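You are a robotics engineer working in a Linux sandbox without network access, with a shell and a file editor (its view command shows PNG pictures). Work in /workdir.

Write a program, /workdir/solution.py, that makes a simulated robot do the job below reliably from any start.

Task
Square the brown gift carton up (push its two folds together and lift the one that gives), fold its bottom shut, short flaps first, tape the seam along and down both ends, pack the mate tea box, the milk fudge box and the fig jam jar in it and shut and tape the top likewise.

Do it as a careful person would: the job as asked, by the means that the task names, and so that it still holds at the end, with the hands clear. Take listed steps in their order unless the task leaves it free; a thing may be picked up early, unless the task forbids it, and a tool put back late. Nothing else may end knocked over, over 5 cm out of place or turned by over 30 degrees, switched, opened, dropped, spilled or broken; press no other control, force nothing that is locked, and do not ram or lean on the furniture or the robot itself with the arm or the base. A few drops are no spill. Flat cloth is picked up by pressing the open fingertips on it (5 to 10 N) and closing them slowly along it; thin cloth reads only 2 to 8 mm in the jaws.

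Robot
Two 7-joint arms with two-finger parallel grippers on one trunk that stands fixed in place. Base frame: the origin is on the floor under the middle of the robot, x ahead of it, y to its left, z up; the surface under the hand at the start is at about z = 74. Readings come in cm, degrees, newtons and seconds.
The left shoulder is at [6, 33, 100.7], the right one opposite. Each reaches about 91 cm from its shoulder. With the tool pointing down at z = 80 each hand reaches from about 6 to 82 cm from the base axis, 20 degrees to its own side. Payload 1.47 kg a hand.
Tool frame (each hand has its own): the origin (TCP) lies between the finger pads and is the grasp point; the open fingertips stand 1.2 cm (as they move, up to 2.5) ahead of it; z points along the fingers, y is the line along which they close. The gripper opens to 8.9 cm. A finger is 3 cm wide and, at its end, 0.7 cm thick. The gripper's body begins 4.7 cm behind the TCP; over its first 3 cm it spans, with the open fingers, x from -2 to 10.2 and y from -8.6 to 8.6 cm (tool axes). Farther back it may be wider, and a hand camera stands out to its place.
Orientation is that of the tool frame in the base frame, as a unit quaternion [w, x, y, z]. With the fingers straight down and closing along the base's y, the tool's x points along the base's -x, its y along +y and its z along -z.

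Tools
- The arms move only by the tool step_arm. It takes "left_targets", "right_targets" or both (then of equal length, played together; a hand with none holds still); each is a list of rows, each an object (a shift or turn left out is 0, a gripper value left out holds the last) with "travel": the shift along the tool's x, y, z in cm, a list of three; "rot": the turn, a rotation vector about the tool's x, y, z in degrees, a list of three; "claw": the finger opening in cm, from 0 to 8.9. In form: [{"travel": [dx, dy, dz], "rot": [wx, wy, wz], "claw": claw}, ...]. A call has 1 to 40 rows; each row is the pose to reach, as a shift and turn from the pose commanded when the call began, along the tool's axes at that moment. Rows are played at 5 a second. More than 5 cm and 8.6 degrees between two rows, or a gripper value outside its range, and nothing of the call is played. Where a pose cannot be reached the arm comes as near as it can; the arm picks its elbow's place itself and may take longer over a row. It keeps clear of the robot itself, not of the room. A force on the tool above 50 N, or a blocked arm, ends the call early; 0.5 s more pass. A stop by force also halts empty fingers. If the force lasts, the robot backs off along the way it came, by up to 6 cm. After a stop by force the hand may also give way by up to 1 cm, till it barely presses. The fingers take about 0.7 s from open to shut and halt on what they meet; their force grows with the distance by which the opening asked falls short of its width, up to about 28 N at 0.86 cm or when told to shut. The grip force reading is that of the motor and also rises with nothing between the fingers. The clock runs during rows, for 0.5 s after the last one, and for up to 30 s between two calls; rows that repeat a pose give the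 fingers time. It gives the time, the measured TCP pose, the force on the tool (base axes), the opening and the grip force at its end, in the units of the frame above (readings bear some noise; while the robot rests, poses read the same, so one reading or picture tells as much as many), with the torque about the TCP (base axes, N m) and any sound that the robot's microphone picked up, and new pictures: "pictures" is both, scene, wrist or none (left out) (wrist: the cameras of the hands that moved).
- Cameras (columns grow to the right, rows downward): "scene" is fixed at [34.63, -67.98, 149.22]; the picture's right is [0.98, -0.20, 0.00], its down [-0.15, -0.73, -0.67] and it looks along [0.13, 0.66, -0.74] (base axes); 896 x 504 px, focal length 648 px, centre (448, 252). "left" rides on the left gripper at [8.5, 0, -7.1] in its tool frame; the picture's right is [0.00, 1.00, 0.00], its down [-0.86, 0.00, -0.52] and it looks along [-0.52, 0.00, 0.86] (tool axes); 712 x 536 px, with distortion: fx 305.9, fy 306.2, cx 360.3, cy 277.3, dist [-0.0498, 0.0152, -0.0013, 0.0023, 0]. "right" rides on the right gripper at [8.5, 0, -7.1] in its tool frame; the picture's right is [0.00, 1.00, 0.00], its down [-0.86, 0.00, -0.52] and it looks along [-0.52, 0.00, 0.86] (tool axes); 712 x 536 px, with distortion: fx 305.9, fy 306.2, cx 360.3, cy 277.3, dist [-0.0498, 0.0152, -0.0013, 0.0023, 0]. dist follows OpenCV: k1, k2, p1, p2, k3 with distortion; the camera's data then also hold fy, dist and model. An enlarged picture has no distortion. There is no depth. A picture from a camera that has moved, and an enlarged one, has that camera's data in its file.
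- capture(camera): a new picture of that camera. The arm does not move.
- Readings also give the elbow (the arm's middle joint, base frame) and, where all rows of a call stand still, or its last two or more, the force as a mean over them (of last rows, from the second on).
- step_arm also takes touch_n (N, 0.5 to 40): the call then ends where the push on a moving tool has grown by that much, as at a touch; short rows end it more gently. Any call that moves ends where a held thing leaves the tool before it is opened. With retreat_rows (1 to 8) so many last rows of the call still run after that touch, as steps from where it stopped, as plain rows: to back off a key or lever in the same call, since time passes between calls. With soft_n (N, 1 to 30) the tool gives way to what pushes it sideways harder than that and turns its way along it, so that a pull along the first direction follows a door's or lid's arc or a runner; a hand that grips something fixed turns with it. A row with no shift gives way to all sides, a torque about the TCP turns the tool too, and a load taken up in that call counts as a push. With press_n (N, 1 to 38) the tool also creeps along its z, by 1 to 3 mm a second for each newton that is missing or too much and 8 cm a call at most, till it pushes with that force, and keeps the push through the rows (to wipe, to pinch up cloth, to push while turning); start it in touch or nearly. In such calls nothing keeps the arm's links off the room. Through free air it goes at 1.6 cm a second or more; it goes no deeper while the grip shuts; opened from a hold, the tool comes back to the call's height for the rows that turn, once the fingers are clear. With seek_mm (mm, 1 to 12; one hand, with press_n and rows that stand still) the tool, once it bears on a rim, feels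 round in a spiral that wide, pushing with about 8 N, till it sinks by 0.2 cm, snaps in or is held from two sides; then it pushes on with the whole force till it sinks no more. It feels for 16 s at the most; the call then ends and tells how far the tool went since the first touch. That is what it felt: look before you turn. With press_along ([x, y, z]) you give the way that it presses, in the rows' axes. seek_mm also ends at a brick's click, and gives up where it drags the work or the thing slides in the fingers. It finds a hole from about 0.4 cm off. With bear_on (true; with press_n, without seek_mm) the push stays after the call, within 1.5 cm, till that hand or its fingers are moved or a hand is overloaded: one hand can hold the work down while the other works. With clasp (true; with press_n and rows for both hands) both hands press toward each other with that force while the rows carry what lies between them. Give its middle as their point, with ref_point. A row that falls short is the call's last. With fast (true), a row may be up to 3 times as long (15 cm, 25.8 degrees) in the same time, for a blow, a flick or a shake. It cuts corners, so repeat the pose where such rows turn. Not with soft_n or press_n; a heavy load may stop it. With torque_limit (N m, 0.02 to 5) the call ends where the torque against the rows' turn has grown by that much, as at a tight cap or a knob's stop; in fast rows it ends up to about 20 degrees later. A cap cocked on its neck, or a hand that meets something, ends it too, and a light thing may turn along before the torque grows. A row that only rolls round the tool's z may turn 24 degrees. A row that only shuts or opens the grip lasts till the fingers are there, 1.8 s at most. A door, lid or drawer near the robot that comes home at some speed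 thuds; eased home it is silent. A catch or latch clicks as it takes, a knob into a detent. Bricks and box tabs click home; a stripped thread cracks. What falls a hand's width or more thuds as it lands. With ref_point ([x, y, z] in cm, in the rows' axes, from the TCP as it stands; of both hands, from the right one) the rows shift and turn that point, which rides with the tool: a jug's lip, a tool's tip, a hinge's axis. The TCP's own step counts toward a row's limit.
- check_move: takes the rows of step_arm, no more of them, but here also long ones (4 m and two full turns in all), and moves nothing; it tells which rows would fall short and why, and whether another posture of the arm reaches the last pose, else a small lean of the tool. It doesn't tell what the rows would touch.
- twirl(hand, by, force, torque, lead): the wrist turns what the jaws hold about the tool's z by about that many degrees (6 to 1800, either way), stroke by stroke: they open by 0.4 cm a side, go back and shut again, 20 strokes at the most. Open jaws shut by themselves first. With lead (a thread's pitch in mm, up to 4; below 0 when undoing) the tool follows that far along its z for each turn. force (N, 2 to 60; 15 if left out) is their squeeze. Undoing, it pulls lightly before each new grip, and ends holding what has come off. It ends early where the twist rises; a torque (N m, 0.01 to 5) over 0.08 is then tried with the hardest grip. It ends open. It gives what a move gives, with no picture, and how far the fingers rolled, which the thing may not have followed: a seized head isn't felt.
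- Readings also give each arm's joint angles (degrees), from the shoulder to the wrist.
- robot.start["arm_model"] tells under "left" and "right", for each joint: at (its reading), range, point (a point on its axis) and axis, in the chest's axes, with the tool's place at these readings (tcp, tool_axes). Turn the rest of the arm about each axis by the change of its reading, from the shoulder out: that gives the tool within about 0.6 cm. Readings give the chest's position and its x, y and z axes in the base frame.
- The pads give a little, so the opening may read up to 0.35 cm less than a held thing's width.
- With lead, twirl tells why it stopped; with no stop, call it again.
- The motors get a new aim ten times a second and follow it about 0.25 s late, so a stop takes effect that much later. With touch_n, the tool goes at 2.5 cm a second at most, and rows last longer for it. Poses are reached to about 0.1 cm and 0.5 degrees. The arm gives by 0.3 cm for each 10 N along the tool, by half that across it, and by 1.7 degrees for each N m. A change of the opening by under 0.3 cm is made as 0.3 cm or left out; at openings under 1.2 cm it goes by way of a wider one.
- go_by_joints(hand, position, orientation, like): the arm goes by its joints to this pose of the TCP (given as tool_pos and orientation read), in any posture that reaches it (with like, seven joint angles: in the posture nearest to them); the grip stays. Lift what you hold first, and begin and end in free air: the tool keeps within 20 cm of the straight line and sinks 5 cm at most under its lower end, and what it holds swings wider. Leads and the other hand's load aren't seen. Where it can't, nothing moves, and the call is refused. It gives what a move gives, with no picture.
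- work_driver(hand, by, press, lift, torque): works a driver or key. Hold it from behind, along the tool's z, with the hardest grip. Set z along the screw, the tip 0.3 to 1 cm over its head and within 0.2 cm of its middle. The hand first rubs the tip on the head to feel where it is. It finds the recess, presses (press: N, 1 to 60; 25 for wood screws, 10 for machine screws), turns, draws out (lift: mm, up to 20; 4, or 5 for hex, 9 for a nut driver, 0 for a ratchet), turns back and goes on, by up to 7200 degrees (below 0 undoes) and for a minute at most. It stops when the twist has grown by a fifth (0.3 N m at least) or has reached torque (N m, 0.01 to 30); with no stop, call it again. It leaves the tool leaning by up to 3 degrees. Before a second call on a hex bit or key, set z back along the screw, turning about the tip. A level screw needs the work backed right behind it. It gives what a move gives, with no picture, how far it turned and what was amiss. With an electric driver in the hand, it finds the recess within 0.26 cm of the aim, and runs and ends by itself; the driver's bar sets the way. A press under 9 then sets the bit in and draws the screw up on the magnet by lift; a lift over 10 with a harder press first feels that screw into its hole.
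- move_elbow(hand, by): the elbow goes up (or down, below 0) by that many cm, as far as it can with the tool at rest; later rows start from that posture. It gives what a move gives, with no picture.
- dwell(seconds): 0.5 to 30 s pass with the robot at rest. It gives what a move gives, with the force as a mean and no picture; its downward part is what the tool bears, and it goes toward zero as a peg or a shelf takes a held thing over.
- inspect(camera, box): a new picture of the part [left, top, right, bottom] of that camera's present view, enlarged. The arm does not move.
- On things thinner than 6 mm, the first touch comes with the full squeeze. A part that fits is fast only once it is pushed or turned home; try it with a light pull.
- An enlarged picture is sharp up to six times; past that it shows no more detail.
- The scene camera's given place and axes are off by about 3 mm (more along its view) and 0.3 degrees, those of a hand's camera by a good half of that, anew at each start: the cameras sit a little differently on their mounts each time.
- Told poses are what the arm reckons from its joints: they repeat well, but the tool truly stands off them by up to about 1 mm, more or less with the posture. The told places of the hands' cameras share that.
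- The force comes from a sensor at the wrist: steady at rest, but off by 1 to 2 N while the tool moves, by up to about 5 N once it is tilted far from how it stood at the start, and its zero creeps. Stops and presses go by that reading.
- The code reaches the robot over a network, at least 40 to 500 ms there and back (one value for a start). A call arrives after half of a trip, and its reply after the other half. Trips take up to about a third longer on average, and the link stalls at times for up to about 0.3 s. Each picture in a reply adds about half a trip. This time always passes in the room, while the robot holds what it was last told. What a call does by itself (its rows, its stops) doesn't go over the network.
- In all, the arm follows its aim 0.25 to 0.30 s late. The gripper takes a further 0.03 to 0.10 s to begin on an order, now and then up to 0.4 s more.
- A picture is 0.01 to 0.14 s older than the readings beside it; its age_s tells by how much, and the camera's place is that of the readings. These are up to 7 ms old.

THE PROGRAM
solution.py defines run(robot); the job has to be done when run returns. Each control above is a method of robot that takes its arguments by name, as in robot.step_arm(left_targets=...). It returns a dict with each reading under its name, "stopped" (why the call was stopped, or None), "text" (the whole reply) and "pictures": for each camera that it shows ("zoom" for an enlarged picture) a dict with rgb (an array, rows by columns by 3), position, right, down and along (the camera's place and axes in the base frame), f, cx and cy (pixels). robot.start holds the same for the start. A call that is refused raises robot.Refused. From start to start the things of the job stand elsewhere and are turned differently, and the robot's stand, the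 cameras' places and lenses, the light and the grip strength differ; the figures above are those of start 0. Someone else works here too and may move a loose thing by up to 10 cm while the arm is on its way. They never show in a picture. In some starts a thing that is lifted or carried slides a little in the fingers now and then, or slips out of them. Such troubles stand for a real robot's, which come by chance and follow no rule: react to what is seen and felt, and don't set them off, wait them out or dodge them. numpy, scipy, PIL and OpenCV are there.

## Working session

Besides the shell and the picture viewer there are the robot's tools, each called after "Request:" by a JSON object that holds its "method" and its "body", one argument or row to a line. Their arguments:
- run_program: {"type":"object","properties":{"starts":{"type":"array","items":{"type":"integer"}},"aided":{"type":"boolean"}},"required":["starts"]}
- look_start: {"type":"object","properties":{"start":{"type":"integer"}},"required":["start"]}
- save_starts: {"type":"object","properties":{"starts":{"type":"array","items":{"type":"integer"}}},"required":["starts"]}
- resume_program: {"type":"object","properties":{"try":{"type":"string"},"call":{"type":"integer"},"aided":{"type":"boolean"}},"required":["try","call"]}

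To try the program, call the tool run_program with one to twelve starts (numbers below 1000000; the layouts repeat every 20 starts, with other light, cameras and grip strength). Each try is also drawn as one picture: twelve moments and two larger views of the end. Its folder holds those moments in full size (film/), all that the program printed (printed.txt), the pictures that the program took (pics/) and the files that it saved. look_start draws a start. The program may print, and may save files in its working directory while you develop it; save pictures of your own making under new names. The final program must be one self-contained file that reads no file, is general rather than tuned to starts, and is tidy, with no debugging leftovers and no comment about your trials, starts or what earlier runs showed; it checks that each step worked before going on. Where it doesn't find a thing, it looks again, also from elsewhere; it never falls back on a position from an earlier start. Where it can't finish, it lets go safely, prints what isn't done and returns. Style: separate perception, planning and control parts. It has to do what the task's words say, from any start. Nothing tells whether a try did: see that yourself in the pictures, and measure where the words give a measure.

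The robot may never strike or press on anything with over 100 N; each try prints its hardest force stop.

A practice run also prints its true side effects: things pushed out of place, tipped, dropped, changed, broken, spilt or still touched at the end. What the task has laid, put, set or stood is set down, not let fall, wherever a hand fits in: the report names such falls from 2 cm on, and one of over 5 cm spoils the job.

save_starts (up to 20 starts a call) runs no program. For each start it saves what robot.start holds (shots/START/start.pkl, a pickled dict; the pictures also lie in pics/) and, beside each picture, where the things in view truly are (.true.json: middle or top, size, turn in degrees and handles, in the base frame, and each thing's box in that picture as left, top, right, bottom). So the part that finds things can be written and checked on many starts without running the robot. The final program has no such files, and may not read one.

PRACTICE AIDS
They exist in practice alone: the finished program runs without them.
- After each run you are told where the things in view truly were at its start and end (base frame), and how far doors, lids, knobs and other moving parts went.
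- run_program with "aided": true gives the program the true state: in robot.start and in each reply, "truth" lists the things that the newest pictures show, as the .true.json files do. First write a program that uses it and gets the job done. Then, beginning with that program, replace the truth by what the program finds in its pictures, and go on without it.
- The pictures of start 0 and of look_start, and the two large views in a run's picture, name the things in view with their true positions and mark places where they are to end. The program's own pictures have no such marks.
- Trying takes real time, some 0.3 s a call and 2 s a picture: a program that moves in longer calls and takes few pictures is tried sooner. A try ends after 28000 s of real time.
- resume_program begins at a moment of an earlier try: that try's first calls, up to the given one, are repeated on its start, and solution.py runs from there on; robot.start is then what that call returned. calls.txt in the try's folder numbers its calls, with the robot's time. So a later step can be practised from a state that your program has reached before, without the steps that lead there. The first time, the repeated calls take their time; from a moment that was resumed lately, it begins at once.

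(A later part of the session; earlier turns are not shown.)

```bash
cd /workdir; ls; cat mk.sh last.sh; wc -l src/*.py dev/shim.py dev/m1.py dev/m2.py
```

```text
__pycache__
dev
last.sh
mk.sh
mont.py
pics
runs
shots
solution.py
src
start0
v
cd /workdir; cat src/*.py dev/shim.py dev/$1.py > solution.py; python3 -m py_compile solution.py
#!/bin/bash
d=$(ls -d /workdir/runs/* | tail -1); echo $d; cat $d/log.txt | sed -E 's/ [lrfb][bt]-?0\b//g; s/ +/ /g; s/\[ /[/g'
   94 src/0_head.py
    2 src/1_see.py
  289 src/2_plan.py
  153 src/3_control.py
  293 src/4_job.py
   22 dev/shim.py
   43 dev/m1.py
   32 dev/m2.py
  928 total
```

```bash
cd /workdir; cat src/0_head.py src/1_see.py src/2_plan.py
```

```text
"""Square up a flat carton, shut and tape its bottom, pack three goods, shut and tape its top.

Parts: geometry, perception (Eyes), planning (poses and postures), control (Rig), the job.
Lengths are in cm, angles in degrees, forces in N, all in the base frame.
"""
from collections import namedtuple

import cv2
import numpy as np
from scipy.optimize import minimize
from scipy.spatial.transform import Rotation

# ======================================================================================
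# Geometry and the sizes of things
# ======================================================================================
X, Y, Z = np.eye(3)
HANDS = ("left", "right")
SIDE = {"left": 1, "right": -1}
TABLE = 74.0
OPEN = 8.9

LONG, SHORT, WALL, FLAP, BOARD = 24.3, 17.4, 10.1, 8.45, 0.35  # crease to crease
LYING = (SHORT + BOARD) / 2  # height of the walls' middle: on a long wall,
ON_FLAPS = WALL / 2 + 0.05 + FLAP  # on the open top flaps,
UPRIGHT = WALL / 2 + 0.25  # and on the shut bottom
CREASE = WALL / 2 + 0.05  # from the walls' middle to a long flap's crease

GOODS = {"tea box": (11.0, 5.0, 4.0), "fudge box": (9.5, 4.8, 3.0), "jam jar": (5.4, 5.4, 6.1)}

# The tape gun's axes: from the handle to the nose, toward the blade, and up as it lies.
GUN_HEIGHT = 2.9
GUN_ROLLER = np.array([10.6, -6.0, 0.0])  # from the hub of the roll
GUN_GRIP = np.array([-8.7, -2.7, 0.6])


class Trouble(Exception):
    """A step did not go as it should."""


def sin(angle):
    return np.sin(np.radians(angle))


def cos(angle):
    return np.cos(np.radians(angle))


def unit(v):
    return np.asarray(v, float) / np.linalg.norm(v)


def turn(axis, angle):
    return Rotation.from_rotvec(unit(axis) * np.radians(angle)).as_matrix()


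def tool_axes(z, x):
    """The tool's orientation with the fingers along z and the camera on the side of x."""
    z = unit(z)
    x = unit(x - z * (x @ z))
    return np.column_stack([x, np.cross(z, x), z])


def sweep(start, end, step):
    """Even steps after start, up to and with end."""
    return np.linspace(start, end, 2 + int(abs(end - start) / step))[1:]


class Pose(namedtuple("Pose", "p R claw", defaults=[None])):
    """Place and orientation of a TCP, and the opening of its fingers."""

    def moved(self, shift):
        return self._replace(p=self.p + shift)

    def opened(self, claw):
        return self._replace(claw=claw)


class Spot:
    """A place on the table and a heading: `along` is the thing's length, `across` its width."""

    def __init__(self, x, y, yaw):
        self.x, self.y, self.yaw = x, y, yaw
        self.along = turn(Z, yaw) @ X
        self.across = np.cross(self.along, Z)

    def at(self, along=0.0, across=0.0, up=0.0):
        return np.array([self.x, self.y, TABLE + up]) + along * self.along + across * self.across

    def distance(self, other):
        return np.hypot(self.x - other.x, self.y - other.y)

    def __repr__(self):  #D
        return "(%.2f %.2f %.1f)" % (self.x, self.y, self.yaw)  #D

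class Eyes:
    def __init__(self, robot): self.robot=robot

# ======================================================================================
# Planning: postures of the arms
# ======================================================================================
HAND_OUTLINE = np.array([[0, 0, 2.5], [0, 8.6, -6.7], [0, -8.6, -6.7], [11, 0, -8], [0, 0, -28]])


class Chain:
    """Kinematics of one arm, for many postures at once."""

    def __init__(self, start, hand):
        model = start["arm_model"][hand]
        chest = np.array(start["chest position"])
        self.zero = np.radians(model["at"])
        self.limits = np.radians(model["range"]).T
        self.points = np.array(model["point"]) + chest
        self.axes = np.array([unit(axis) for axis in model["axis"]])
        self.tcp = np.array(model["tcp"]) + chest
        self.tool = Rotation.from_matrix(np.array(model["tool_axes"]).T).as_matrix()
        low, high = [-60, -70, -170, 20, -170, -80, -170], [170, 100, 170, 170, 170, 170, 170]
        self.seeds = np.radians(np.random.default_rng(1).uniform(low, high, (200, 7)))

    def forward(self, q):
        """TCP place and orientation, and a point on each joint's axis with that axis."""
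        R, t = np.tile(np.eye(3), (len(q), 1, 1)), np.zeros((len(q), 3))
        points, axes = [], []
        for point, axis, angle in zip(self.points, self.axes, (q - self.zero).T):
            points.append(R @ point + t)
            axes.append(R @ axis)
            K, angle = np.cross(np.eye(3), axis), angle[:, None, None]
            R = R @ (np.eye(3) + np.sin(angle) * K + (1 - np.cos(angle)) * (K @ K))
            t = points[-1] - R @ point
        return R @ self.tcp + t, R @ self.tool, np.stack(points, 1), np.stack(axes, 1)

    def solve(self, pose, q, rounds):
        """Damped least squares from each q: postures, their misses, joints and Jacobians."""
        for left_over in range(rounds, -1, -1):
            p, R, points, axes = self.forward(q)
            twist = Rotation.from_matrix(pose.R @ R.transpose(0, 2, 1)).as_rotvec()
            error = np.hstack([(pose.p - p) / 30, twist])
            miss = 30 * np.linalg.norm(error, axis=1)
            J = np.concatenate([np.cross(axes, p[:, None] - points) / 30, axes], 2)
            if not left_over or miss.max() < 0.02:
                return q, miss, points, J
            damped = J.transpose(0, 2, 1) @ J + 5e-4 * np.eye(6)
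            step = (J @ np.linalg.solve(damped, error[..., None]))[..., 0]
            step *= 0.4 / np.maximum(0.4, np.abs(step).max(1))[:, None]
            q = np.clip(q + step, *self.limits)

    def aloft(self, pose, height):
        """The pose raised to a height, with the wrist at an easy distance from the shoulder."""
        pose = pose.moved(Z * max(0, TABLE + height - pose.p[2]))
        out = (pose.p - 24.7 * pose.R[:, 2] - self.points[1]) * [1, 1, 0]
        reach = np.linalg.norm(out)
        return pose.moved(out * (np.clip(reach, 27, 45) / reach - 1))

    def dip(self, now, goals):
        """How far the hand sinks toward the things on each joint move."""
        lows = []
        for k in np.linspace(0, 1, 9):
            p, R, _, _ = self.forward(now + k * (goals - now))
            cloud = p[:, None] + HAND_OUTLINE @ R.transpose(0, 2, 1)
            off_table = (cloud[..., 0] > 70) | (np.abs(cloud[..., 1]) > 55)
            lows.append((cloud[..., 2] - 6 * off_table).min(1))
        return np.maximum(np.min([lows[0], lows[-1]], 0).clip(None, TABLE + 31) - np.min(lows, 0), 0)

    def postures(self, path, now):
        """Unlike postures to begin a path in, each with its score, the best first."""
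        q, miss, _, _ = self.solve(path[0], np.vstack([now, self.seeds]), 50)
        first = q = q[miss < 0.1]
        if not len(q):
            return []
        worst = np.inf
        for pose in densified(path, 8, 15):
            q, miss, points, J = self.solve(pose, q, 6)
            arm = points[:, 2:6]
            to_limit = np.degrees(np.minimum(q - self.limits[0], self.limits[1] - q).min(1))
            sticks_out = np.minimum(arm[..., 1] - 46, 122 - arm[..., 2]).max(1)
            worst = np.minimum(worst, [
                1.5 * np.minimum(to_limit - 30, 0),
                2 * np.minimum(arm[..., 2].min(1) - TABLE - 20, 0),
                0.4 * (points[:, 3, 2] - 130),
                100 * np.minimum(np.linalg.svd(J, compute_uv=False)[:, -1] - 0.25, 0),
                np.minimum(np.degrees(q[:, 5]) + 15, 0),
                -4 * np.maximum(sticks_out, 0),
                -0.06 * np.degrees(np.abs(q[:, [0, 2, 4]] - [1, 0, 0]).sum(1)),
                -300 * (miss > 0.2)])
        way = np.degrees(np.abs(first - now)) @ [1, 1, 1, 1, 0.5, 0.5, 0.2]
        dip = self.dip(now, first)
        scores = worst.sum(0) - 0.02 * way - 6 * dip
        chosen = []
        for index in np.argsort(-scores):
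            if scores[index] > -250 and all(np.abs(first[index] - other).max() > 0.5 for _, other in chosen):
                chosen.append((scores[index], first[index]))
                if len(chosen) == 1: self.note = "%s dip%.0f %s %s" % (worst[:, index].round(), dip[index], np.degrees(first[index]).round(), np.degrees(q[index]).round())  #D
        return chosen


def between(a, b, count):
    """Even steps from pose a to pose b."""
    twist = Rotation.from_matrix(a.R.T @ b.R).as_rotvec()
    return [Pose(a.p + (b.p - a.p) * k, a.R @ Rotation.from_rotvec(twist * k).as_matrix(), b.claw)
            for k in np.arange(1, count + 1) / count]


def steps_needed(a, b, step, twist):
    angle = np.degrees(Rotation.from_matrix(a.R.T @ b.R).magnitude())
    return max(1, int(np.ceil(np.linalg.norm(b.p - a.p) / step)), int(np.ceil(angle / twist)))


def densified(path, step, twist):
    poses = [path[0]]
    for a, b in zip(path, path[1:]):
        poses += between(a, b, steps_needed(a, b, step, twist))
    return poses


def per_hand(moments):
    """From a list of {hand: pose} to {hand: list of poses}."""
    return {hand: [moment[hand] for moment in moments] for hand in moments[0]}


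# ======================================================================================
# Planning: poses of the hands
# ======================================================================================
def tip_length(gap):
    """How far the fingertips stand ahead of the TCP."""
    return 1.2 + 1.3 * np.sqrt(max(0.0, 1 - (gap / OPEN) ** 2))


def tip_at(point, R):
    """The pose that puts the lowest edge of the shut fingertips on a point."""
    return Pose(point - tip_length(0) * R[:, 2] + 0.7 * np.sign(R[2, 1]) * R[:, 1], R, 0)


def rest_pose(hand):
    return Pose(np.array([36.0, 27.0 * SIDE[hand] - 6, 118.0]), tool_axes(-Z, -X), OPEN)


class Opening:
    """Fingertip poses that shear the flat carton open while its lower long wall stays down."""

    def __init__(self, along, left, right):
        self.along, self.left, self.right = along, left, right
        self.R = tool_axes(-Z, -np.cross(along, Z))

    def drift(self, angle):
        """The carton slides to the right as it opens, which makes room for the left hand."""
        return -0.7 * SHORT * (1 - cos(min(angle, 90))) * self.along

    def prop(self, angle, squeeze):
        """The left finger stays at the left fold, leans clear of the wall, and leaves past 90."""
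        held = min(angle, 90)
        lean = np.clip(0.9 * (held - 40), 0, None)
        R = turn(np.cross(self.along, Z), -lean) @ self.R
        climb = np.interp(held, [45, 85], [0, 2])
        tip = self.left - tip_length(0) * Z + self.drift(angle)
        tip = tip + (0.7 * sin(lean) + climb) * Z
        tip = tip - (squeeze + 0.7 * (1 - cos(lean)) + climb * cos(held) / sin(held)) * self.along
        tip = tip + np.clip(angle - 90, 0, 40) * (0.4 * self.along + 0.45 * Z)
        return Pose(tip - tip_length(0) * R[:, 2], R)

    def lift(self, angle, squeeze, furthest):
        """The right finger carries the right fold along its arc."""
        sink = np.interp(angle, [2, 10, 80, 110], [0.6, 0.68, 0.7, 0.8]) if angle >= furthest else 0.5
        arc = (17 * (1 - cos(angle)) + squeeze) * self.along + (17 * sin(angle) - sink) * Z
        return Pose(self.right + self.drift(furthest) + arc, self.R)


class Clasp(namedtuple("Clasp", "middle axis up half tilt gap")):
    """The fingertips of both hands on two opposite walls; the axis points to the left hand."""

    def poses(self, out):
        poses = {}
        for hand, side in SIDE.items():
            R = tool_axes(-side * self.axis * cos(self.tilt) - self.up * sin(self.tilt), self.up)
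            touch = self.middle + side * (self.half + out) * self.axis
            poses[hand] = Pose(touch - R @ [1.5, 0, tip_length(self.gap)], R, self.gap)
        return poses

    def raised(self, height):
        return self._replace(middle=self.middle + height * Z)


# A quarter roll away from the robot: the heights of the walls' middle before and after it,
# the clasped point (over that middle before and after it), the opening, the hands' first lean.
Roll = namedtuple("Roll", "before after over_before over_after gap lead")
STAND_UP = Roll(LYING, ON_FLAPS, 2.5, 0.0, OPEN, 45)
LAY_DOWN = Roll(ON_FLAPS, LYING, 1.0, 2.5, 4.0, 45)
SET_UPRIGHT = Roll(LYING, UPRIGHT, 3.5, 2.0, 4.0, 58)


def roll_clasp(roll, spot, angle):
    """The clasp on the end walls with the carton rolled by an angle, just on the table."""
    R = turn(spot.along, angle)
    height = roll.before * cos(angle) + roll.after * sin(angle)
    middle = spot.at(up=height) + R @ (roll.over_before * Z - roll.over_after * spot.across)
    up = turn(spot.along, angle - roll.lead) @ Z
    return Clasp(middle, spot.along, up, LONG / 2, 33, roll.gap)


def top_clasp(spot, top, heading, width):
    """The clasp from above that carries the carton or turns it on the table."""
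    return Clasp(spot.at(up=top - 2.5), turn(Z, heading) @ X, Z, width / 2, 58, 7.0)


def short_flap_pose(spot, top, hand, angle):
    """A fingertip on the outer face of that hand's short flap, folded in by an angle."""
    inward = -SIDE[hand] * spot.along
    lean = np.interp(angle, [0, 90], [55, 35])
    R = tool_axes(inward * sin(lean) - Z * cos(lean), inward)
    normal = Z * sin(angle) - inward * cos(angle)
    tip = [[x, y, z] for x in (-1.5, 1.5) for y, z in ((0, 2.5), (0, 1.5))] @ R.T
    clear = 0.2 - ((tip - 2.5 * R[:, 2]) @ normal).min()
    crease = spot.at(up=top - 0.4) - LONG / 2 * inward
    point = crease + 6.3 * (inward * sin(angle) + Z * cos(angle)) + clear * normal
    return Pose(point - 2.5 * R[:, 2], R, 0)


def both_short_flaps_pose(spot, top):
    """The open right hand with a fingertip on each short flap, leaning off the near flap."""
    R = tool_axes(-Z * cos(25) - spot.across * sin(25), -spot.across)
    return Pose(spot.at(0, -1.5, top + 0.06) - tip_length(OPEN) * R[:, 2], R, OPEN)


def long_flap_pose(spot, top, hand, angle, press=0.45, radius=FLAP, back=0.0):
    """A fingertip on a long flap: the left hand's on the near one, the right's on the far one."""
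    side = SIDE[hand]
    along, lean = (9.5, 35) if hand == "left" else (-5.0, 30)
    R = tool_axes(-Z * cos(lean) - side * spot.along * sin(lean), -spot.across)
    across = -side * (SHORT / 2 - radius * sin(angle) + back)
    return tip_at(spot.at(along, across, top + radius * cos(angle) + 0.18 * sin(angle) - press), R)


def seam_pose(spot, top, press):
    """The left fingertip on the seam's left end, where it holds both flaps and the carton."""
    return long_flap_pose(spot, top, "left", 90, press, back=-0.25)


GUN_TOOL = tool_axes(X - Z, X)  # the tool's axes in the gun's



def gun_grasp(spot):
    G = turn(Z, spot.yaw)
    return Pose(spot.at(up=GUN_HEIGHT) + G @ GUN_GRIP, G @ GUN_TOOL)


def roller_pose(spot, along, up, lean):
    """The pose that puts the gun's roller on the seam's line, with the handle leaning left."""
    nose = -Z * cos(lean) - spot.along * sin(lean)
    blade = Z * sin(lean) - spot.along * cos(lean)
    G = np.column_stack([nose, blade, np.cross(nose, blade)])
    return Pose(spot.at(along, 0, up) + G @ (GUN_GRIP - GUN_ROLLER), G @ GUN_TOOL)


def gun_ferry(grasp, start):
    """From the gun's place up, rolled to nose down while high, to where the taping starts."""
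    high = grasp.moved(34 * Z)
    return [high, Pose(high.p, high.R @ turn(Z, -80)), Pose(high.p, start.R), start]


def roller_place(pose):
    return pose.p + pose.R @ GUN_TOOL.T @ (GUN_ROLLER - GUN_GRIP)


def grasp_axes(heading, lean):
    """Fingers down, with the camera toward a heading and the wrist leaning that way."""
    toward = turn(Z, heading) @ X
    return tool_axes(-Z * cos(lean) - toward * sin(lean), toward)


# How each good is gripped (TCP height, lean), and its way in the carton: along, across,
# height of its foot, and the camera's heading from the seam's.
Stow = namedtuple("Stow", "grip lean way")
STOWS = {
    "tea box": Stow(3.1, 11, [(-3.0, 0.0, 21, 0), (-3.0, 0.0, 1.5, 0), (-5.8, -0.1, 1.5, 12)]),
    "fudge box": Stow(3.0, 11, [(4.0, 0.0, 21, 180), (4.0, 0.0, 5.6, 180), (6.4, -0.2, 5.6, 178),
                                (6.4, -0.2, 1.5, 178)]),
    "jam jar": Stow(4.6, 19, [(-3.5, 0.0, 21, 0), (-3.5, 0.0, 5.8, 0), (-1.5, 3.4, 5.8, 45),
                              (-0.1, 5.5, 5.8, 90), (-0.1, 5.5, 1.5, 90)]),
}


def stow_path(name, spot):
    stow = STOWS[name]
    return [Pose(spot.at(along, across, up + stow.grip), grasp_axes(spot.yaw + heading, stow.lean))
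            for along, across, up, heading in stow.way]
```

```bash
cd /workdir; cat src/3_control.py src/4_job.py
```

```text
# ======================================================================================
# Control
# ======================================================================================
class Rig:
    """Both arms: keeps the commanded poses and plays poses as rows."""

    def __init__(self, robot):
        self.robot, self.reply = robot, robot.start
        self.chains = {hand: Chain(robot.start, hand) for hand in HANDS}
        self.aim = {hand: self.pose(hand) for hand in HANDS}

    def pose(self, hand):
        w, x, y, z = self.reply[hand + "_orientation"]
        return Pose(np.array(self.reply[hand + "_tool_pos"], float),
                    Rotation.from_quat([x, y, z, w]).as_matrix())

    def force(self, hand):
        return np.array(self.reply[hand + "_contact_force"], float)

    def gap(self, hand):
        return self.reply[hand + "_finger_gap"]

    def joints(self, hand):
        return np.radians(self.reply[hand + "_joint angles"])

    def settle(self, *hands):
        """In free air the commanded pose is the measured one."""
        for hand in hands:
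            self.aim[hand] = self.pose(hand)

    def move(self, step=4.0, twist=8.0, hold=0, touch=None, **paths):
        """Play a pose or a list of poses for each hand. Tells whether a touch ended it."""
        paths = {hand: path if isinstance(path, list) else [path] for hand, path in paths.items()}
        rows = {hand: [self.aim[hand]] for hand in paths}
        for index in range(max(map(len, paths.values()))):
            goals = {hand: path[min(index, len(path) - 1)] for hand, path in paths.items()}
            count = max(steps_needed(rows[hand][-1], goals[hand], step, twist) for hand in paths)
            for hand in paths:
                rows[hand] += between(rows[hand][-1], goals[hand], count)
        rows = {hand: poses[1:] + poses[-1:] * hold for hand, poses in rows.items()}
        for first in range(0, max(map(len, rows.values())), 40):
            if self._play({hand: poses[first:first + 40] for hand, poses in rows.items()}, touch):
                return True
        return False

    def _play(self, rows, touch):
        order = {hand + "_targets": [self._row(hand, pose) for pose in poses]
                 for hand, poses in rows.items()}
        if touch:
            order["touch_n"] = touch
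        self.reply = self.robot.step_arm(**order)
        stopped = self.reply["stopped"]
        if stopped:
            self.settle(*HANDS)
            if touch and "as much as was asked" in stopped:
                return True
            raise Trouble("a move was stopped: " + stopped)
        self.aim.update({hand: poses[-1] for hand, poses in rows.items()})
        for hand in rows:
            give = np.linalg.norm(self.force(hand))
            if steps_needed(self.aim[hand], self.pose(hand), 1.5 + 0.12 * give, 5 + 0.4 * give) > 1:
                trace("   short", hand, self.aim[hand].p, self.pose(hand).p, [self.reply[h + "_joint angles"] for h in rows], [l for l in self.reply["text"].split("\n") if l.split(":")[0] not in self.reply])  #D
                self.settle(*rows)
                raise Trouble("a hand fell short of its pose")
        return False

    def _row(self, hand, pose):
        aim = self.aim[hand]
        row = {"travel": (aim.R.T @ (pose.p - aim.p)).tolist(),
               "rot": Rotation.from_matrix(aim.R.T @ pose.R).as_rotvec(degrees=True).tolist()}
        if pose.claw is not None:
            row["claw"] = float(pose.claw)
        return row

    def shift(self, by, *hands, **options):
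        return self.move(**{hand: self.aim[hand].moved(by) for hand in hands}, **options)

    def grip(self, hand, claw):
        self.move(hold=3, **{hand: self.aim[hand].opened(claw)})

    def bear_down(self, hand, force):
        """Press straight down, and keep pressing while the other hand works."""
        self.reply = self.robot.step_arm(**{hand + "_targets": [{"travel": [0, 0, 0]}] * 10},
                                         press_n=force, press_along=(-self.aim[hand].R[2]).tolist(),
                                         bear_on=True)
        self.settle(hand)

    def wait(self, seconds):
        self.reply = self.robot.dwell(seconds=seconds)

    def swing(self, hand, path):
        """Go to a path's first pose in a posture that can follow the path, high over the table."""
        chain = self.chains[hand]
        self.move(**{hand: chain.aloft(self.aim[hand], 39)})
        entry = chain.aloft(path[0], 39)
        x, y, z, w = Rotation.from_matrix(entry.R).as_quat()
        tried = []
        for _ in range(4):
            options = [q for _, q in chain.postures([entry] + path, self.joints(hand))
                       if all(np.abs(q - other).max() > 0.4 for other in tried)]
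            if not options:
                break
            tried.append(options[0])
            if VERBOSE: trace("   plan", hand[0], chain.note)  #D
            try:
                self.reply = self.robot.go_by_joints(
                    hand=hand, position=entry.p.tolist(), orientation=[w, x, y, z],
                    like=np.degrees(options[0]).tolist())
            except self.robot.Refused as e:  #D
                trace("   refused", e)  #D
                continue  #D
            except self.robot.Refused:
                continue
            self.settle(hand)
            if np.abs(np.degrees(self.joints(hand) - options[0])).max() > 15: trace("   swung", hand, np.degrees(self.joints(hand)).round(), np.degrees(options[0]).round())  #D
            if self.reply["stopped"]:
                raise Trouble("a swing was stopped: " + self.reply["stopped"])
            if self.can_follow(hand, path):
                self.move(**{hand: path[0]})
                return
        raise Trouble(f"the {hand} arm cannot reach what it has to")

    def can_follow(self, hand, path):
        rows = [self._row(hand, pose.opened(None)) for pose in path]
        reply = self.robot.check_move(**{hand + "_targets": rows})
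        if "every row is in reach" not in reply["text"]: trace("   check", hand, self.chains[hand].note, reply["text"][:300])  #D
        return "every row is in reach" in reply["text"]

    def rise(self, height, *hands):
        """Straight up to a height over the table."""
        lifts = {hand: self.aim[hand].moved(Z * max(0, TABLE + height - self.aim[hand].p[2]))
                 for hand in hands}
        self.move(**lifts)
        self.settle(*hands)

    def rest(self, *hands):
        for hand in hands:
            self.swing(hand, [rest_pose(hand)])

    def squeeze(self, poses, axis, out, least, force):
        """Bring both hands in from poses(out) till they press with a force: out and force."""
        zero = self.force("left") - self.force("right")
        pressed = 0.0
        while pressed < force:
            out -= np.clip(0.035 * (force + 3 - pressed), 0.12, 0.45)
            if out < least:
                raise Trouble("nothing is between the hands")
            self.move(step=0.25, hold=1, **poses(out))
            pressed = (self.force("left") - self.force("right") - zero) @ axis / 2
        trace("   squeezed %.2f %.1f" % (out, pressed))  #D
        return out, pressed


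# ======================================================================================
# The job
# ======================================================================================
class Job:
    def __init__(self, robot):
        self.rig = Rig(robot)
        self.eyes = Eyes(robot)
        self.site = None

    # ---- squaring up ----------------------------------------------------------------
    def square_up(self, flat, force=17):
        rig, along = self.rig, flat.along
        R = tool_axes(-Z, -flat.across)

        def at_folds(out, height=0.1):
            return {hand: Pose(flat.at(side * (20.6 + 0.7 + out), 0, tip_length(0) + height), R, 0)
                    for hand, side in SIDE.items()}

        preview = Opening(along, *(pose.p for pose in at_folds(0).values()))
        angles = range(2, 135, 22)
        rig.swing("left", [at_folds(1.3, 25)["left"]] + [preview.prop(a, 0) for a in angles])
        rig.swing("right", [at_folds(1.3, 25)["right"]] + [preview.lift(a, 0, a) for a in angles])
        rig.move(**at_folds(1.3, 4))
        if rig.move(step=0.5, touch=8, **at_folds(1.3)):
            raise Trouble("a finger came down on something")
        out, pressed = rig.squeeze(at_folds, along, 1.3, -3.0, force)
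        give = 0.045 * pressed
        opening = Opening(along, *(pose.p for pose in at_folds(out + give).values()))

        def shear(start, end, **options):
            moments = []
            for angle in sweep(start, end, 4):
                furthest = max(angle, start)
                squeeze = np.interp(furthest, [20, 35, 60], [give, 0.25, 0.1])
                moments.append({"left": opening.prop(furthest, squeeze),
                                "right": opening.lift(angle, squeeze, furthest)})
            touched = rig.move(hold=2, **per_hand(moments), **options)
            state(rig, "shear %d" % end)  #D
            return touched

        shear(2, 20, step=2)
        shear(20, 95, step=2)
        shear(95, 124, step=2)
        shear(124, 130, step=0.3, touch=10)
        rig.wait(8)
        shear(130, 65, step=2)
        rig.shift(3 * Z - 3 * along, "right")
        rig.rise(26, *HANDS)

    # ---- turning the carton over and round -------------------------------------------
    def take(self, clasp, force):
        """Close both hands on the carton from 3 cm off; tells how far in they had to go."""
        self.rig.move(**clasp.poses(3))
        self.rig.settle(*HANDS)
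        self.rig.move(step=0.6, hold=1, **clasp.poses(1.0))
        return self.rig.squeeze(clasp.poses, clasp.axis, 1.0, -2.0, force)[0]

    def set_down(self, clasp, out):
        """Lower the clasped carton till the table bears it, and draw the hands off."""
        rig = self.rig
        rig.move(step=1, hold=1, **clasp.raised(0.7).poses(out))
        if not rig.move(step=0.12, touch=3, **clasp.raised(-1.5).poses(out)):
            raise Trouble("the carton did not meet the table")
        trace("   set down", [(rig.aim[h].p - clasp.poses(out)[h].p).round(2) for h in HANDS], rig.force("left"), rig.force("right"))  #D
        for distance, step in ((1.0, 0.3), (2.5, 1.5)):
            rig.move(step=step, **{hand: rig.aim[hand].moved(side * distance * clasp.axis)
                                   for hand, side in SIDE.items()})
        rig.settle(*HANDS)

    def approach(self, clasps):
        """Bring both hands over the first of some clasps, in postures that suit them all."""
        preview = per_hand([clasps[0].raised(14).poses(4), clasps[0].poses(3)]
                           + [clasp.poses(0) for clasp in clasps[::3] + clasps[-1:]]
                           + [clasps[-1].poses(2.5), clasps[-1].raised(12).poses(2.5)])
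        for hand in HANDS:
            self.rig.swing(hand, preview[hand])

    def carry(self, spot, top):
        """Bring the carton to the site."""
        first, last = (top_clasp(place, top, place.yaw, LONG) for place in (spot, self.site))
        self.approach([first, last])
        out = self.take(first, 8)
        self.rig.move(step=1.5, twist=4, **per_hand([c.raised(1.0).poses(out) for c in (first, last)]))
        self.set_down(last, out)
        self.rig.rise(top + 8, *HANDS)
        state(self.rig, "carried")  #D

    def roll(self, roll, spot):
        """Give the carton a quarter roll, and set it down at the site."""
        first = roll_clasp(roll, spot, 0)
        way = [roll_clasp(roll, self.site, angle) for angle in sweep(0, 90, 7)]
        self.approach([first] + way)
        out = self.take(first, 7)
        self.rig.move(step=2, **per_hand([clasp.raised(1.5).poses(out) for clasp in [first] + way]))
        state(self.rig, "rolled")  #D
        self.set_down(way[-1], out)
        self.rig.shift(12 * Z, *HANDS)
        self.rig.move(**{hand: self.rig.aim[hand].moved(10 * Z + 3 * side * spot.along)
                         for hand, side in SIDE.items()})
        state(self.rig, "released")  #D

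    def swivel(self, spot, top):
        """Turn the shut carton half round in three strokes."""
        rig = self.rig

        def arc(start, end, width):
            return [top_clasp(self.site, top, h, width) for h in sweep(start, end, 7)]

        strokes = [[top_clasp(spot, top, spot.yaw, LONG)] + arc(spot.yaw, 145, LONG),
                   [top_clasp(self.site, top, 55, SHORT)] + arc(55, 145, SHORT),
                   [top_clasp(self.site, top, 55, LONG)] + arc(55, self.site.yaw, LONG)]
        self.approach(strokes[0] + strokes[1][::-1] + strokes[2])
        for stroke in strokes:
            if stroke is not strokes[0]:
                rig.move(**per_hand([clasp.raised(6).poses(3) for clasp in arc(145, 55, LONG) + stroke[:1]]))
            out = self.take(stroke[0], 9)
            rig.move(step=2, **per_hand([clasp.raised(0.7).poses(out) for clasp in stroke]))
            self.set_down(stroke[-1], out)
            rig.shift(6 * Z, *HANDS)
            state(rig, "stroke")  #D

    # ---- shutting an end --------------------------------------------------------------
    def fold_short_flaps(self, spot, top):
        """Fold both well past level and hold them, so that they stay nearly shut."""
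        rig = self.rig
        paths = {hand: [short_flap_pose(spot, top, hand, angle) for angle in sweep(-33, 120, 8)]
                 for hand in HANDS}
        for hand, path in paths.items():
            rig.swing(hand, [path[0].moved(10 * Z)] + path[::4])
        rig.move(**{hand: path[0] for hand, path in paths.items()})
        if rig.move(hold=2, touch=14, **paths):
            raise Trouble("a short flap does not fold")
        state(rig, "shorts")  #D
        rig.wait(5)
        rig.move(**{hand: path[-2:-9:-1] for hand, path in paths.items()})
        rig.move(**{hand: rig.aim[hand].moved(10 * Z + 5 * side * spot.along)
                    for hand, side in SIDE.items()})
        state(rig, "shorts rest")  #D

    def fold_long_flaps(self, spot, top):
        """Fold both by pressing on their edges; the left hand ends up holding the seam."""
        rig = self.rig

        def arc(hand, start, end, **options):
            return [long_flap_pose(spot, top, hand, a, **options) for a in sweep(start, end, 6)]

        def near(angle, press):
            return long_flap_pose(spot, top, "left", angle, press)

        def far(press):
            return long_flap_pose(spot, top, "right", 0, press)

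        def fold(**path):
            if rig.move(hold=2, touch=22, **path):
                raise Trouble("a long flap does not fold")
            state(rig, "long")  #D

        shorts = both_short_flaps_pose(spot, top)
        rig.swing("left", [near(0, -6).moved(4 * spot.along)] + arc("left", 0, 90)[::3])
        rig.swing("right", [shorts.moved(13 * Z), shorts, far(-5)] + arc("right", 0, 90)[::3])
        rig.move(left=near(0, -1), right=shorts.moved(5 * Z))
        fold(right=shorts, step=1)
        rig.move(left=near(0, 0.45), step=0.3, hold=2)
        fold(left=arc("left", 0, 42))
        rig.move(right=[shorts.moved(2 * Z + spot.across), shorts.moved(12 * Z + 3 * spot.across)],
                 step=1.5)
        fold(left=arc("left", 42, 90))
        rig.wait(2)
        face = {"radius": 7.2, "back": 1.5}
        rig.move(left=arc("left", 90, 45) + [near(45, -0.6)] + [
            long_flap_pose(spot, top, "left", 45, press, **face) for press in (-1.5, 0)])
        fold(left=arc("left", 45, 90, **face))
        rig.move(right=[far(-5), far(-1)])
        rig.move(right=far(0.45), step=0.3, hold=2)
        fold(right=arc("right", 0, 90))
        rig.move(left=[rig.aim["left"].moved(2 * Z), seam_pose(spot, top, -1.5),
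                       seam_pose(spot, top, 0.45)], step=0.7)
        rig.bear_down("left", 11)
        rig.shift(3 * Z, "right", step=1.5)
        rig.shift(14 * Z - 14 * spot.along, "right")
        state(rig, "held")  #D

    def hold_seam(self, spot, top):
        rig = self.rig
        rig.swing("left", [seam_pose(spot, top, -12), seam_pose(spot, top, 0)])
        rig.move(left=seam_pose(spot, top, -1.5))
        rig.move(left=seam_pose(spot, top, 0.2), step=0.4)
        rig.bear_down("left", 11)
        state(rig, "hold")  #D

    def let_seam_go(self, top):
        self.rig.shift(2 * Z, "left", step=0.5)
        self.rig.rise(top + 10, "left")

    # ---- taping -----------------------------------------------------------------------
    def tape_half(self, spot, top, home):
        rig = self.rig
        grasp = gun_grasp(home)
        start = roller_pose(spot, -18, top + 8, -25)
        ferry = gun_ferry(grasp, start)
        work = [roller_pose(spot, along, top + up, lean)
                for along, up, lean in ((-16, -5, -25), (-12, 1, -25), (5, 1, 0))]
        rig.swing("right", [grasp.moved(16 * Z).opened(6.5), grasp] + ferry + work + ferry[::-1] + [grasp])
        rig.move(right=grasp.moved(5 * Z))
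        if rig.move(right=grasp, step=1, touch=8):
            raise Trouble("the fingers came down on the tape gun")
        rig.grip("right", 0)
        rig.move(right=ferry, step=2.5, twist=6, hold=1)
        state(rig, "gun")  #D
        if not 1.6 < rig.gap("right") < 3.0:
            raise Trouble("the tape gun is not in the hand")
        self.roll_tape(spot, top)
        rig.move(right=ferry[::-1] + [grasp.moved(2 * Z)], step=2.5, twist=6, hold=1)
        rig.move(right=grasp.moved(-1 * Z), step=0.15, touch=4)
        trace("   gun down", rig.aim["right"].p - grasp.p, rig.reply["right_joint angles"])  #D
        rig.grip("right", 6.5)
        rig.rise(20, "right")

    def roll_tape(self, spot, top):
        """Tape up the right end wall and along the seam to past its middle."""
        rig = self.rig
        wall, lean = -(LONG + BOARD) / 2, -25

        def roller(along, up, lean=lean):
            return roller_pose(spot, along, top + up, lean)

        def find(goal, normal):
            """Feel for a surface; tells where the roller's axis is as it just touches."""
            rig.move(right=rig.aim["right"], hold=1)
            zero = rig.force("right")
            if not rig.move(right=goal, step=0.15, touch=2.5):
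                raise Trouble("the roller did not meet the carton")
            trace("   found", (roller_place(rig.pose("right")) - spot.at(up=top)).round(2), rig.force("right") - zero)  #D
            return (roller_place(rig.pose("right")) - spot.at(up=top)) @ normal, zero

        rig.move(right=[roller(wall + 2.5, 6), roller(wall + 2.5, 2.8)])
        level, _ = find(roller(wall + 2.5, -0.5), Z)
        rig.shift(3 * Z, "right")
        rig.settle("right")
        rig.move(right=[roller(wall - 4, 4), roller(wall - 4, -5.2), roller(wall - 2.6, -5.2)])
        face, zero = find(roller(wall + 0.5, -5.2), spot.along)
        rig.shift(-2 * spot.along, "right")
        rig.settle("right")
        press = 1.2
        for up in (-5.2, -5.2, -3.0, -0.6):
            rig.move(right=roller(face + press, up), step=0.35, hold=1)
            pushed = (zero - rig.force("right")) @ spot.along
            trace("   wall", up, round(press, 2), round(pushed, 1), rig.gap("right"), rig.force("left"))  #D
            press += np.clip((6.5 - pushed) / 8, -0.3, 0.3)
        edge = face + 1.35
        rig.move(step=0.3, right=[roller(edge - 0.9 * cos(a), level * sin(a)) for a in (20, 45, 70, 90)]
                 + [roller(edge + 0.7, level - 0.1)])
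        sink = 0.7
        for along in np.r_[edge + 1.2, np.arange(edge + 1.4, 5, 2.0)]:
            rig.move(right=roller(along, level - sink, np.interp(along, [edge + 2, 2], [lean, 0])),
                     step=0.5, twist=2, hold=1)
            pushed = (rig.force("right") - zero) @ Z
            trace("   top", round(along, 1), round(sink, 2), (rig.force("right") - zero).round(1), rig.gap("right"), rig.force("left"))  #D
            sink += np.clip((8 - pushed) / 22, -0.25, 0.25)
        rig.shift(3 * Z, "right", step=1)
        rig.settle("right")

    # ---- packing ----------------------------------------------------------------------
    def pack(self, name, good, spot):
        rig, stow = self.rig, STOWS[name]
        width = GOODS[name][1]
        headings = range(0, 360, 45) if name == "jam jar" else (good.yaw, good.yaw + 180)
        grasps = [Pose(good.at(up=stow.grip), grasp_axes(h, stow.lean), OPEN) for h in headings]
        paths = [[grasp.moved(20 * Z), grasp, grasp.moved(24 * Z)] for grasp in grasps]
        path = max(paths, key=lambda p: max(
            [score for score, _ in rig.chains["left"].postures(p, rig.joints("left"))], default=-999))
        rig.swing("left", path)
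        rig.move(left=path[1].moved(6 * Z))
        if rig.move(left=path[1], step=1, touch=6):
            raise Trouble("the fingers came down on the " + name)
        rig.grip("left", width - 0.5)
        rig.move(left=path[2].opened(None), step=3)
        state(rig, "lifted")  #D
        way = stow_path(name, spot)
        rig.swing("left", [way[0].moved(3 * Z)] + way)
        if rig.move(left=way, step=1.5, twist=5, touch=8):
            state(rig, "bump")  #D
            raise Trouble("the way into the carton is blocked")
        rig.move(left=way[-1].moved(-2 * Z), step=0.15, touch=3)
        trace("   put", rig.aim["left"].p[2] - TABLE - stow.grip)  #D
        rig.shift(0.1 * Z, "left")
        rig.grip("left", width + 0.9)
        rig.settle("left")
        clear = TABLE + stow.grip + 5.6
        rig.move(left=[pose.moved(Z * max(0, clear - pose.p[2])) for pose in way[::-1]], step=2, twist=6)
        state(rig, "packed")  #D
```

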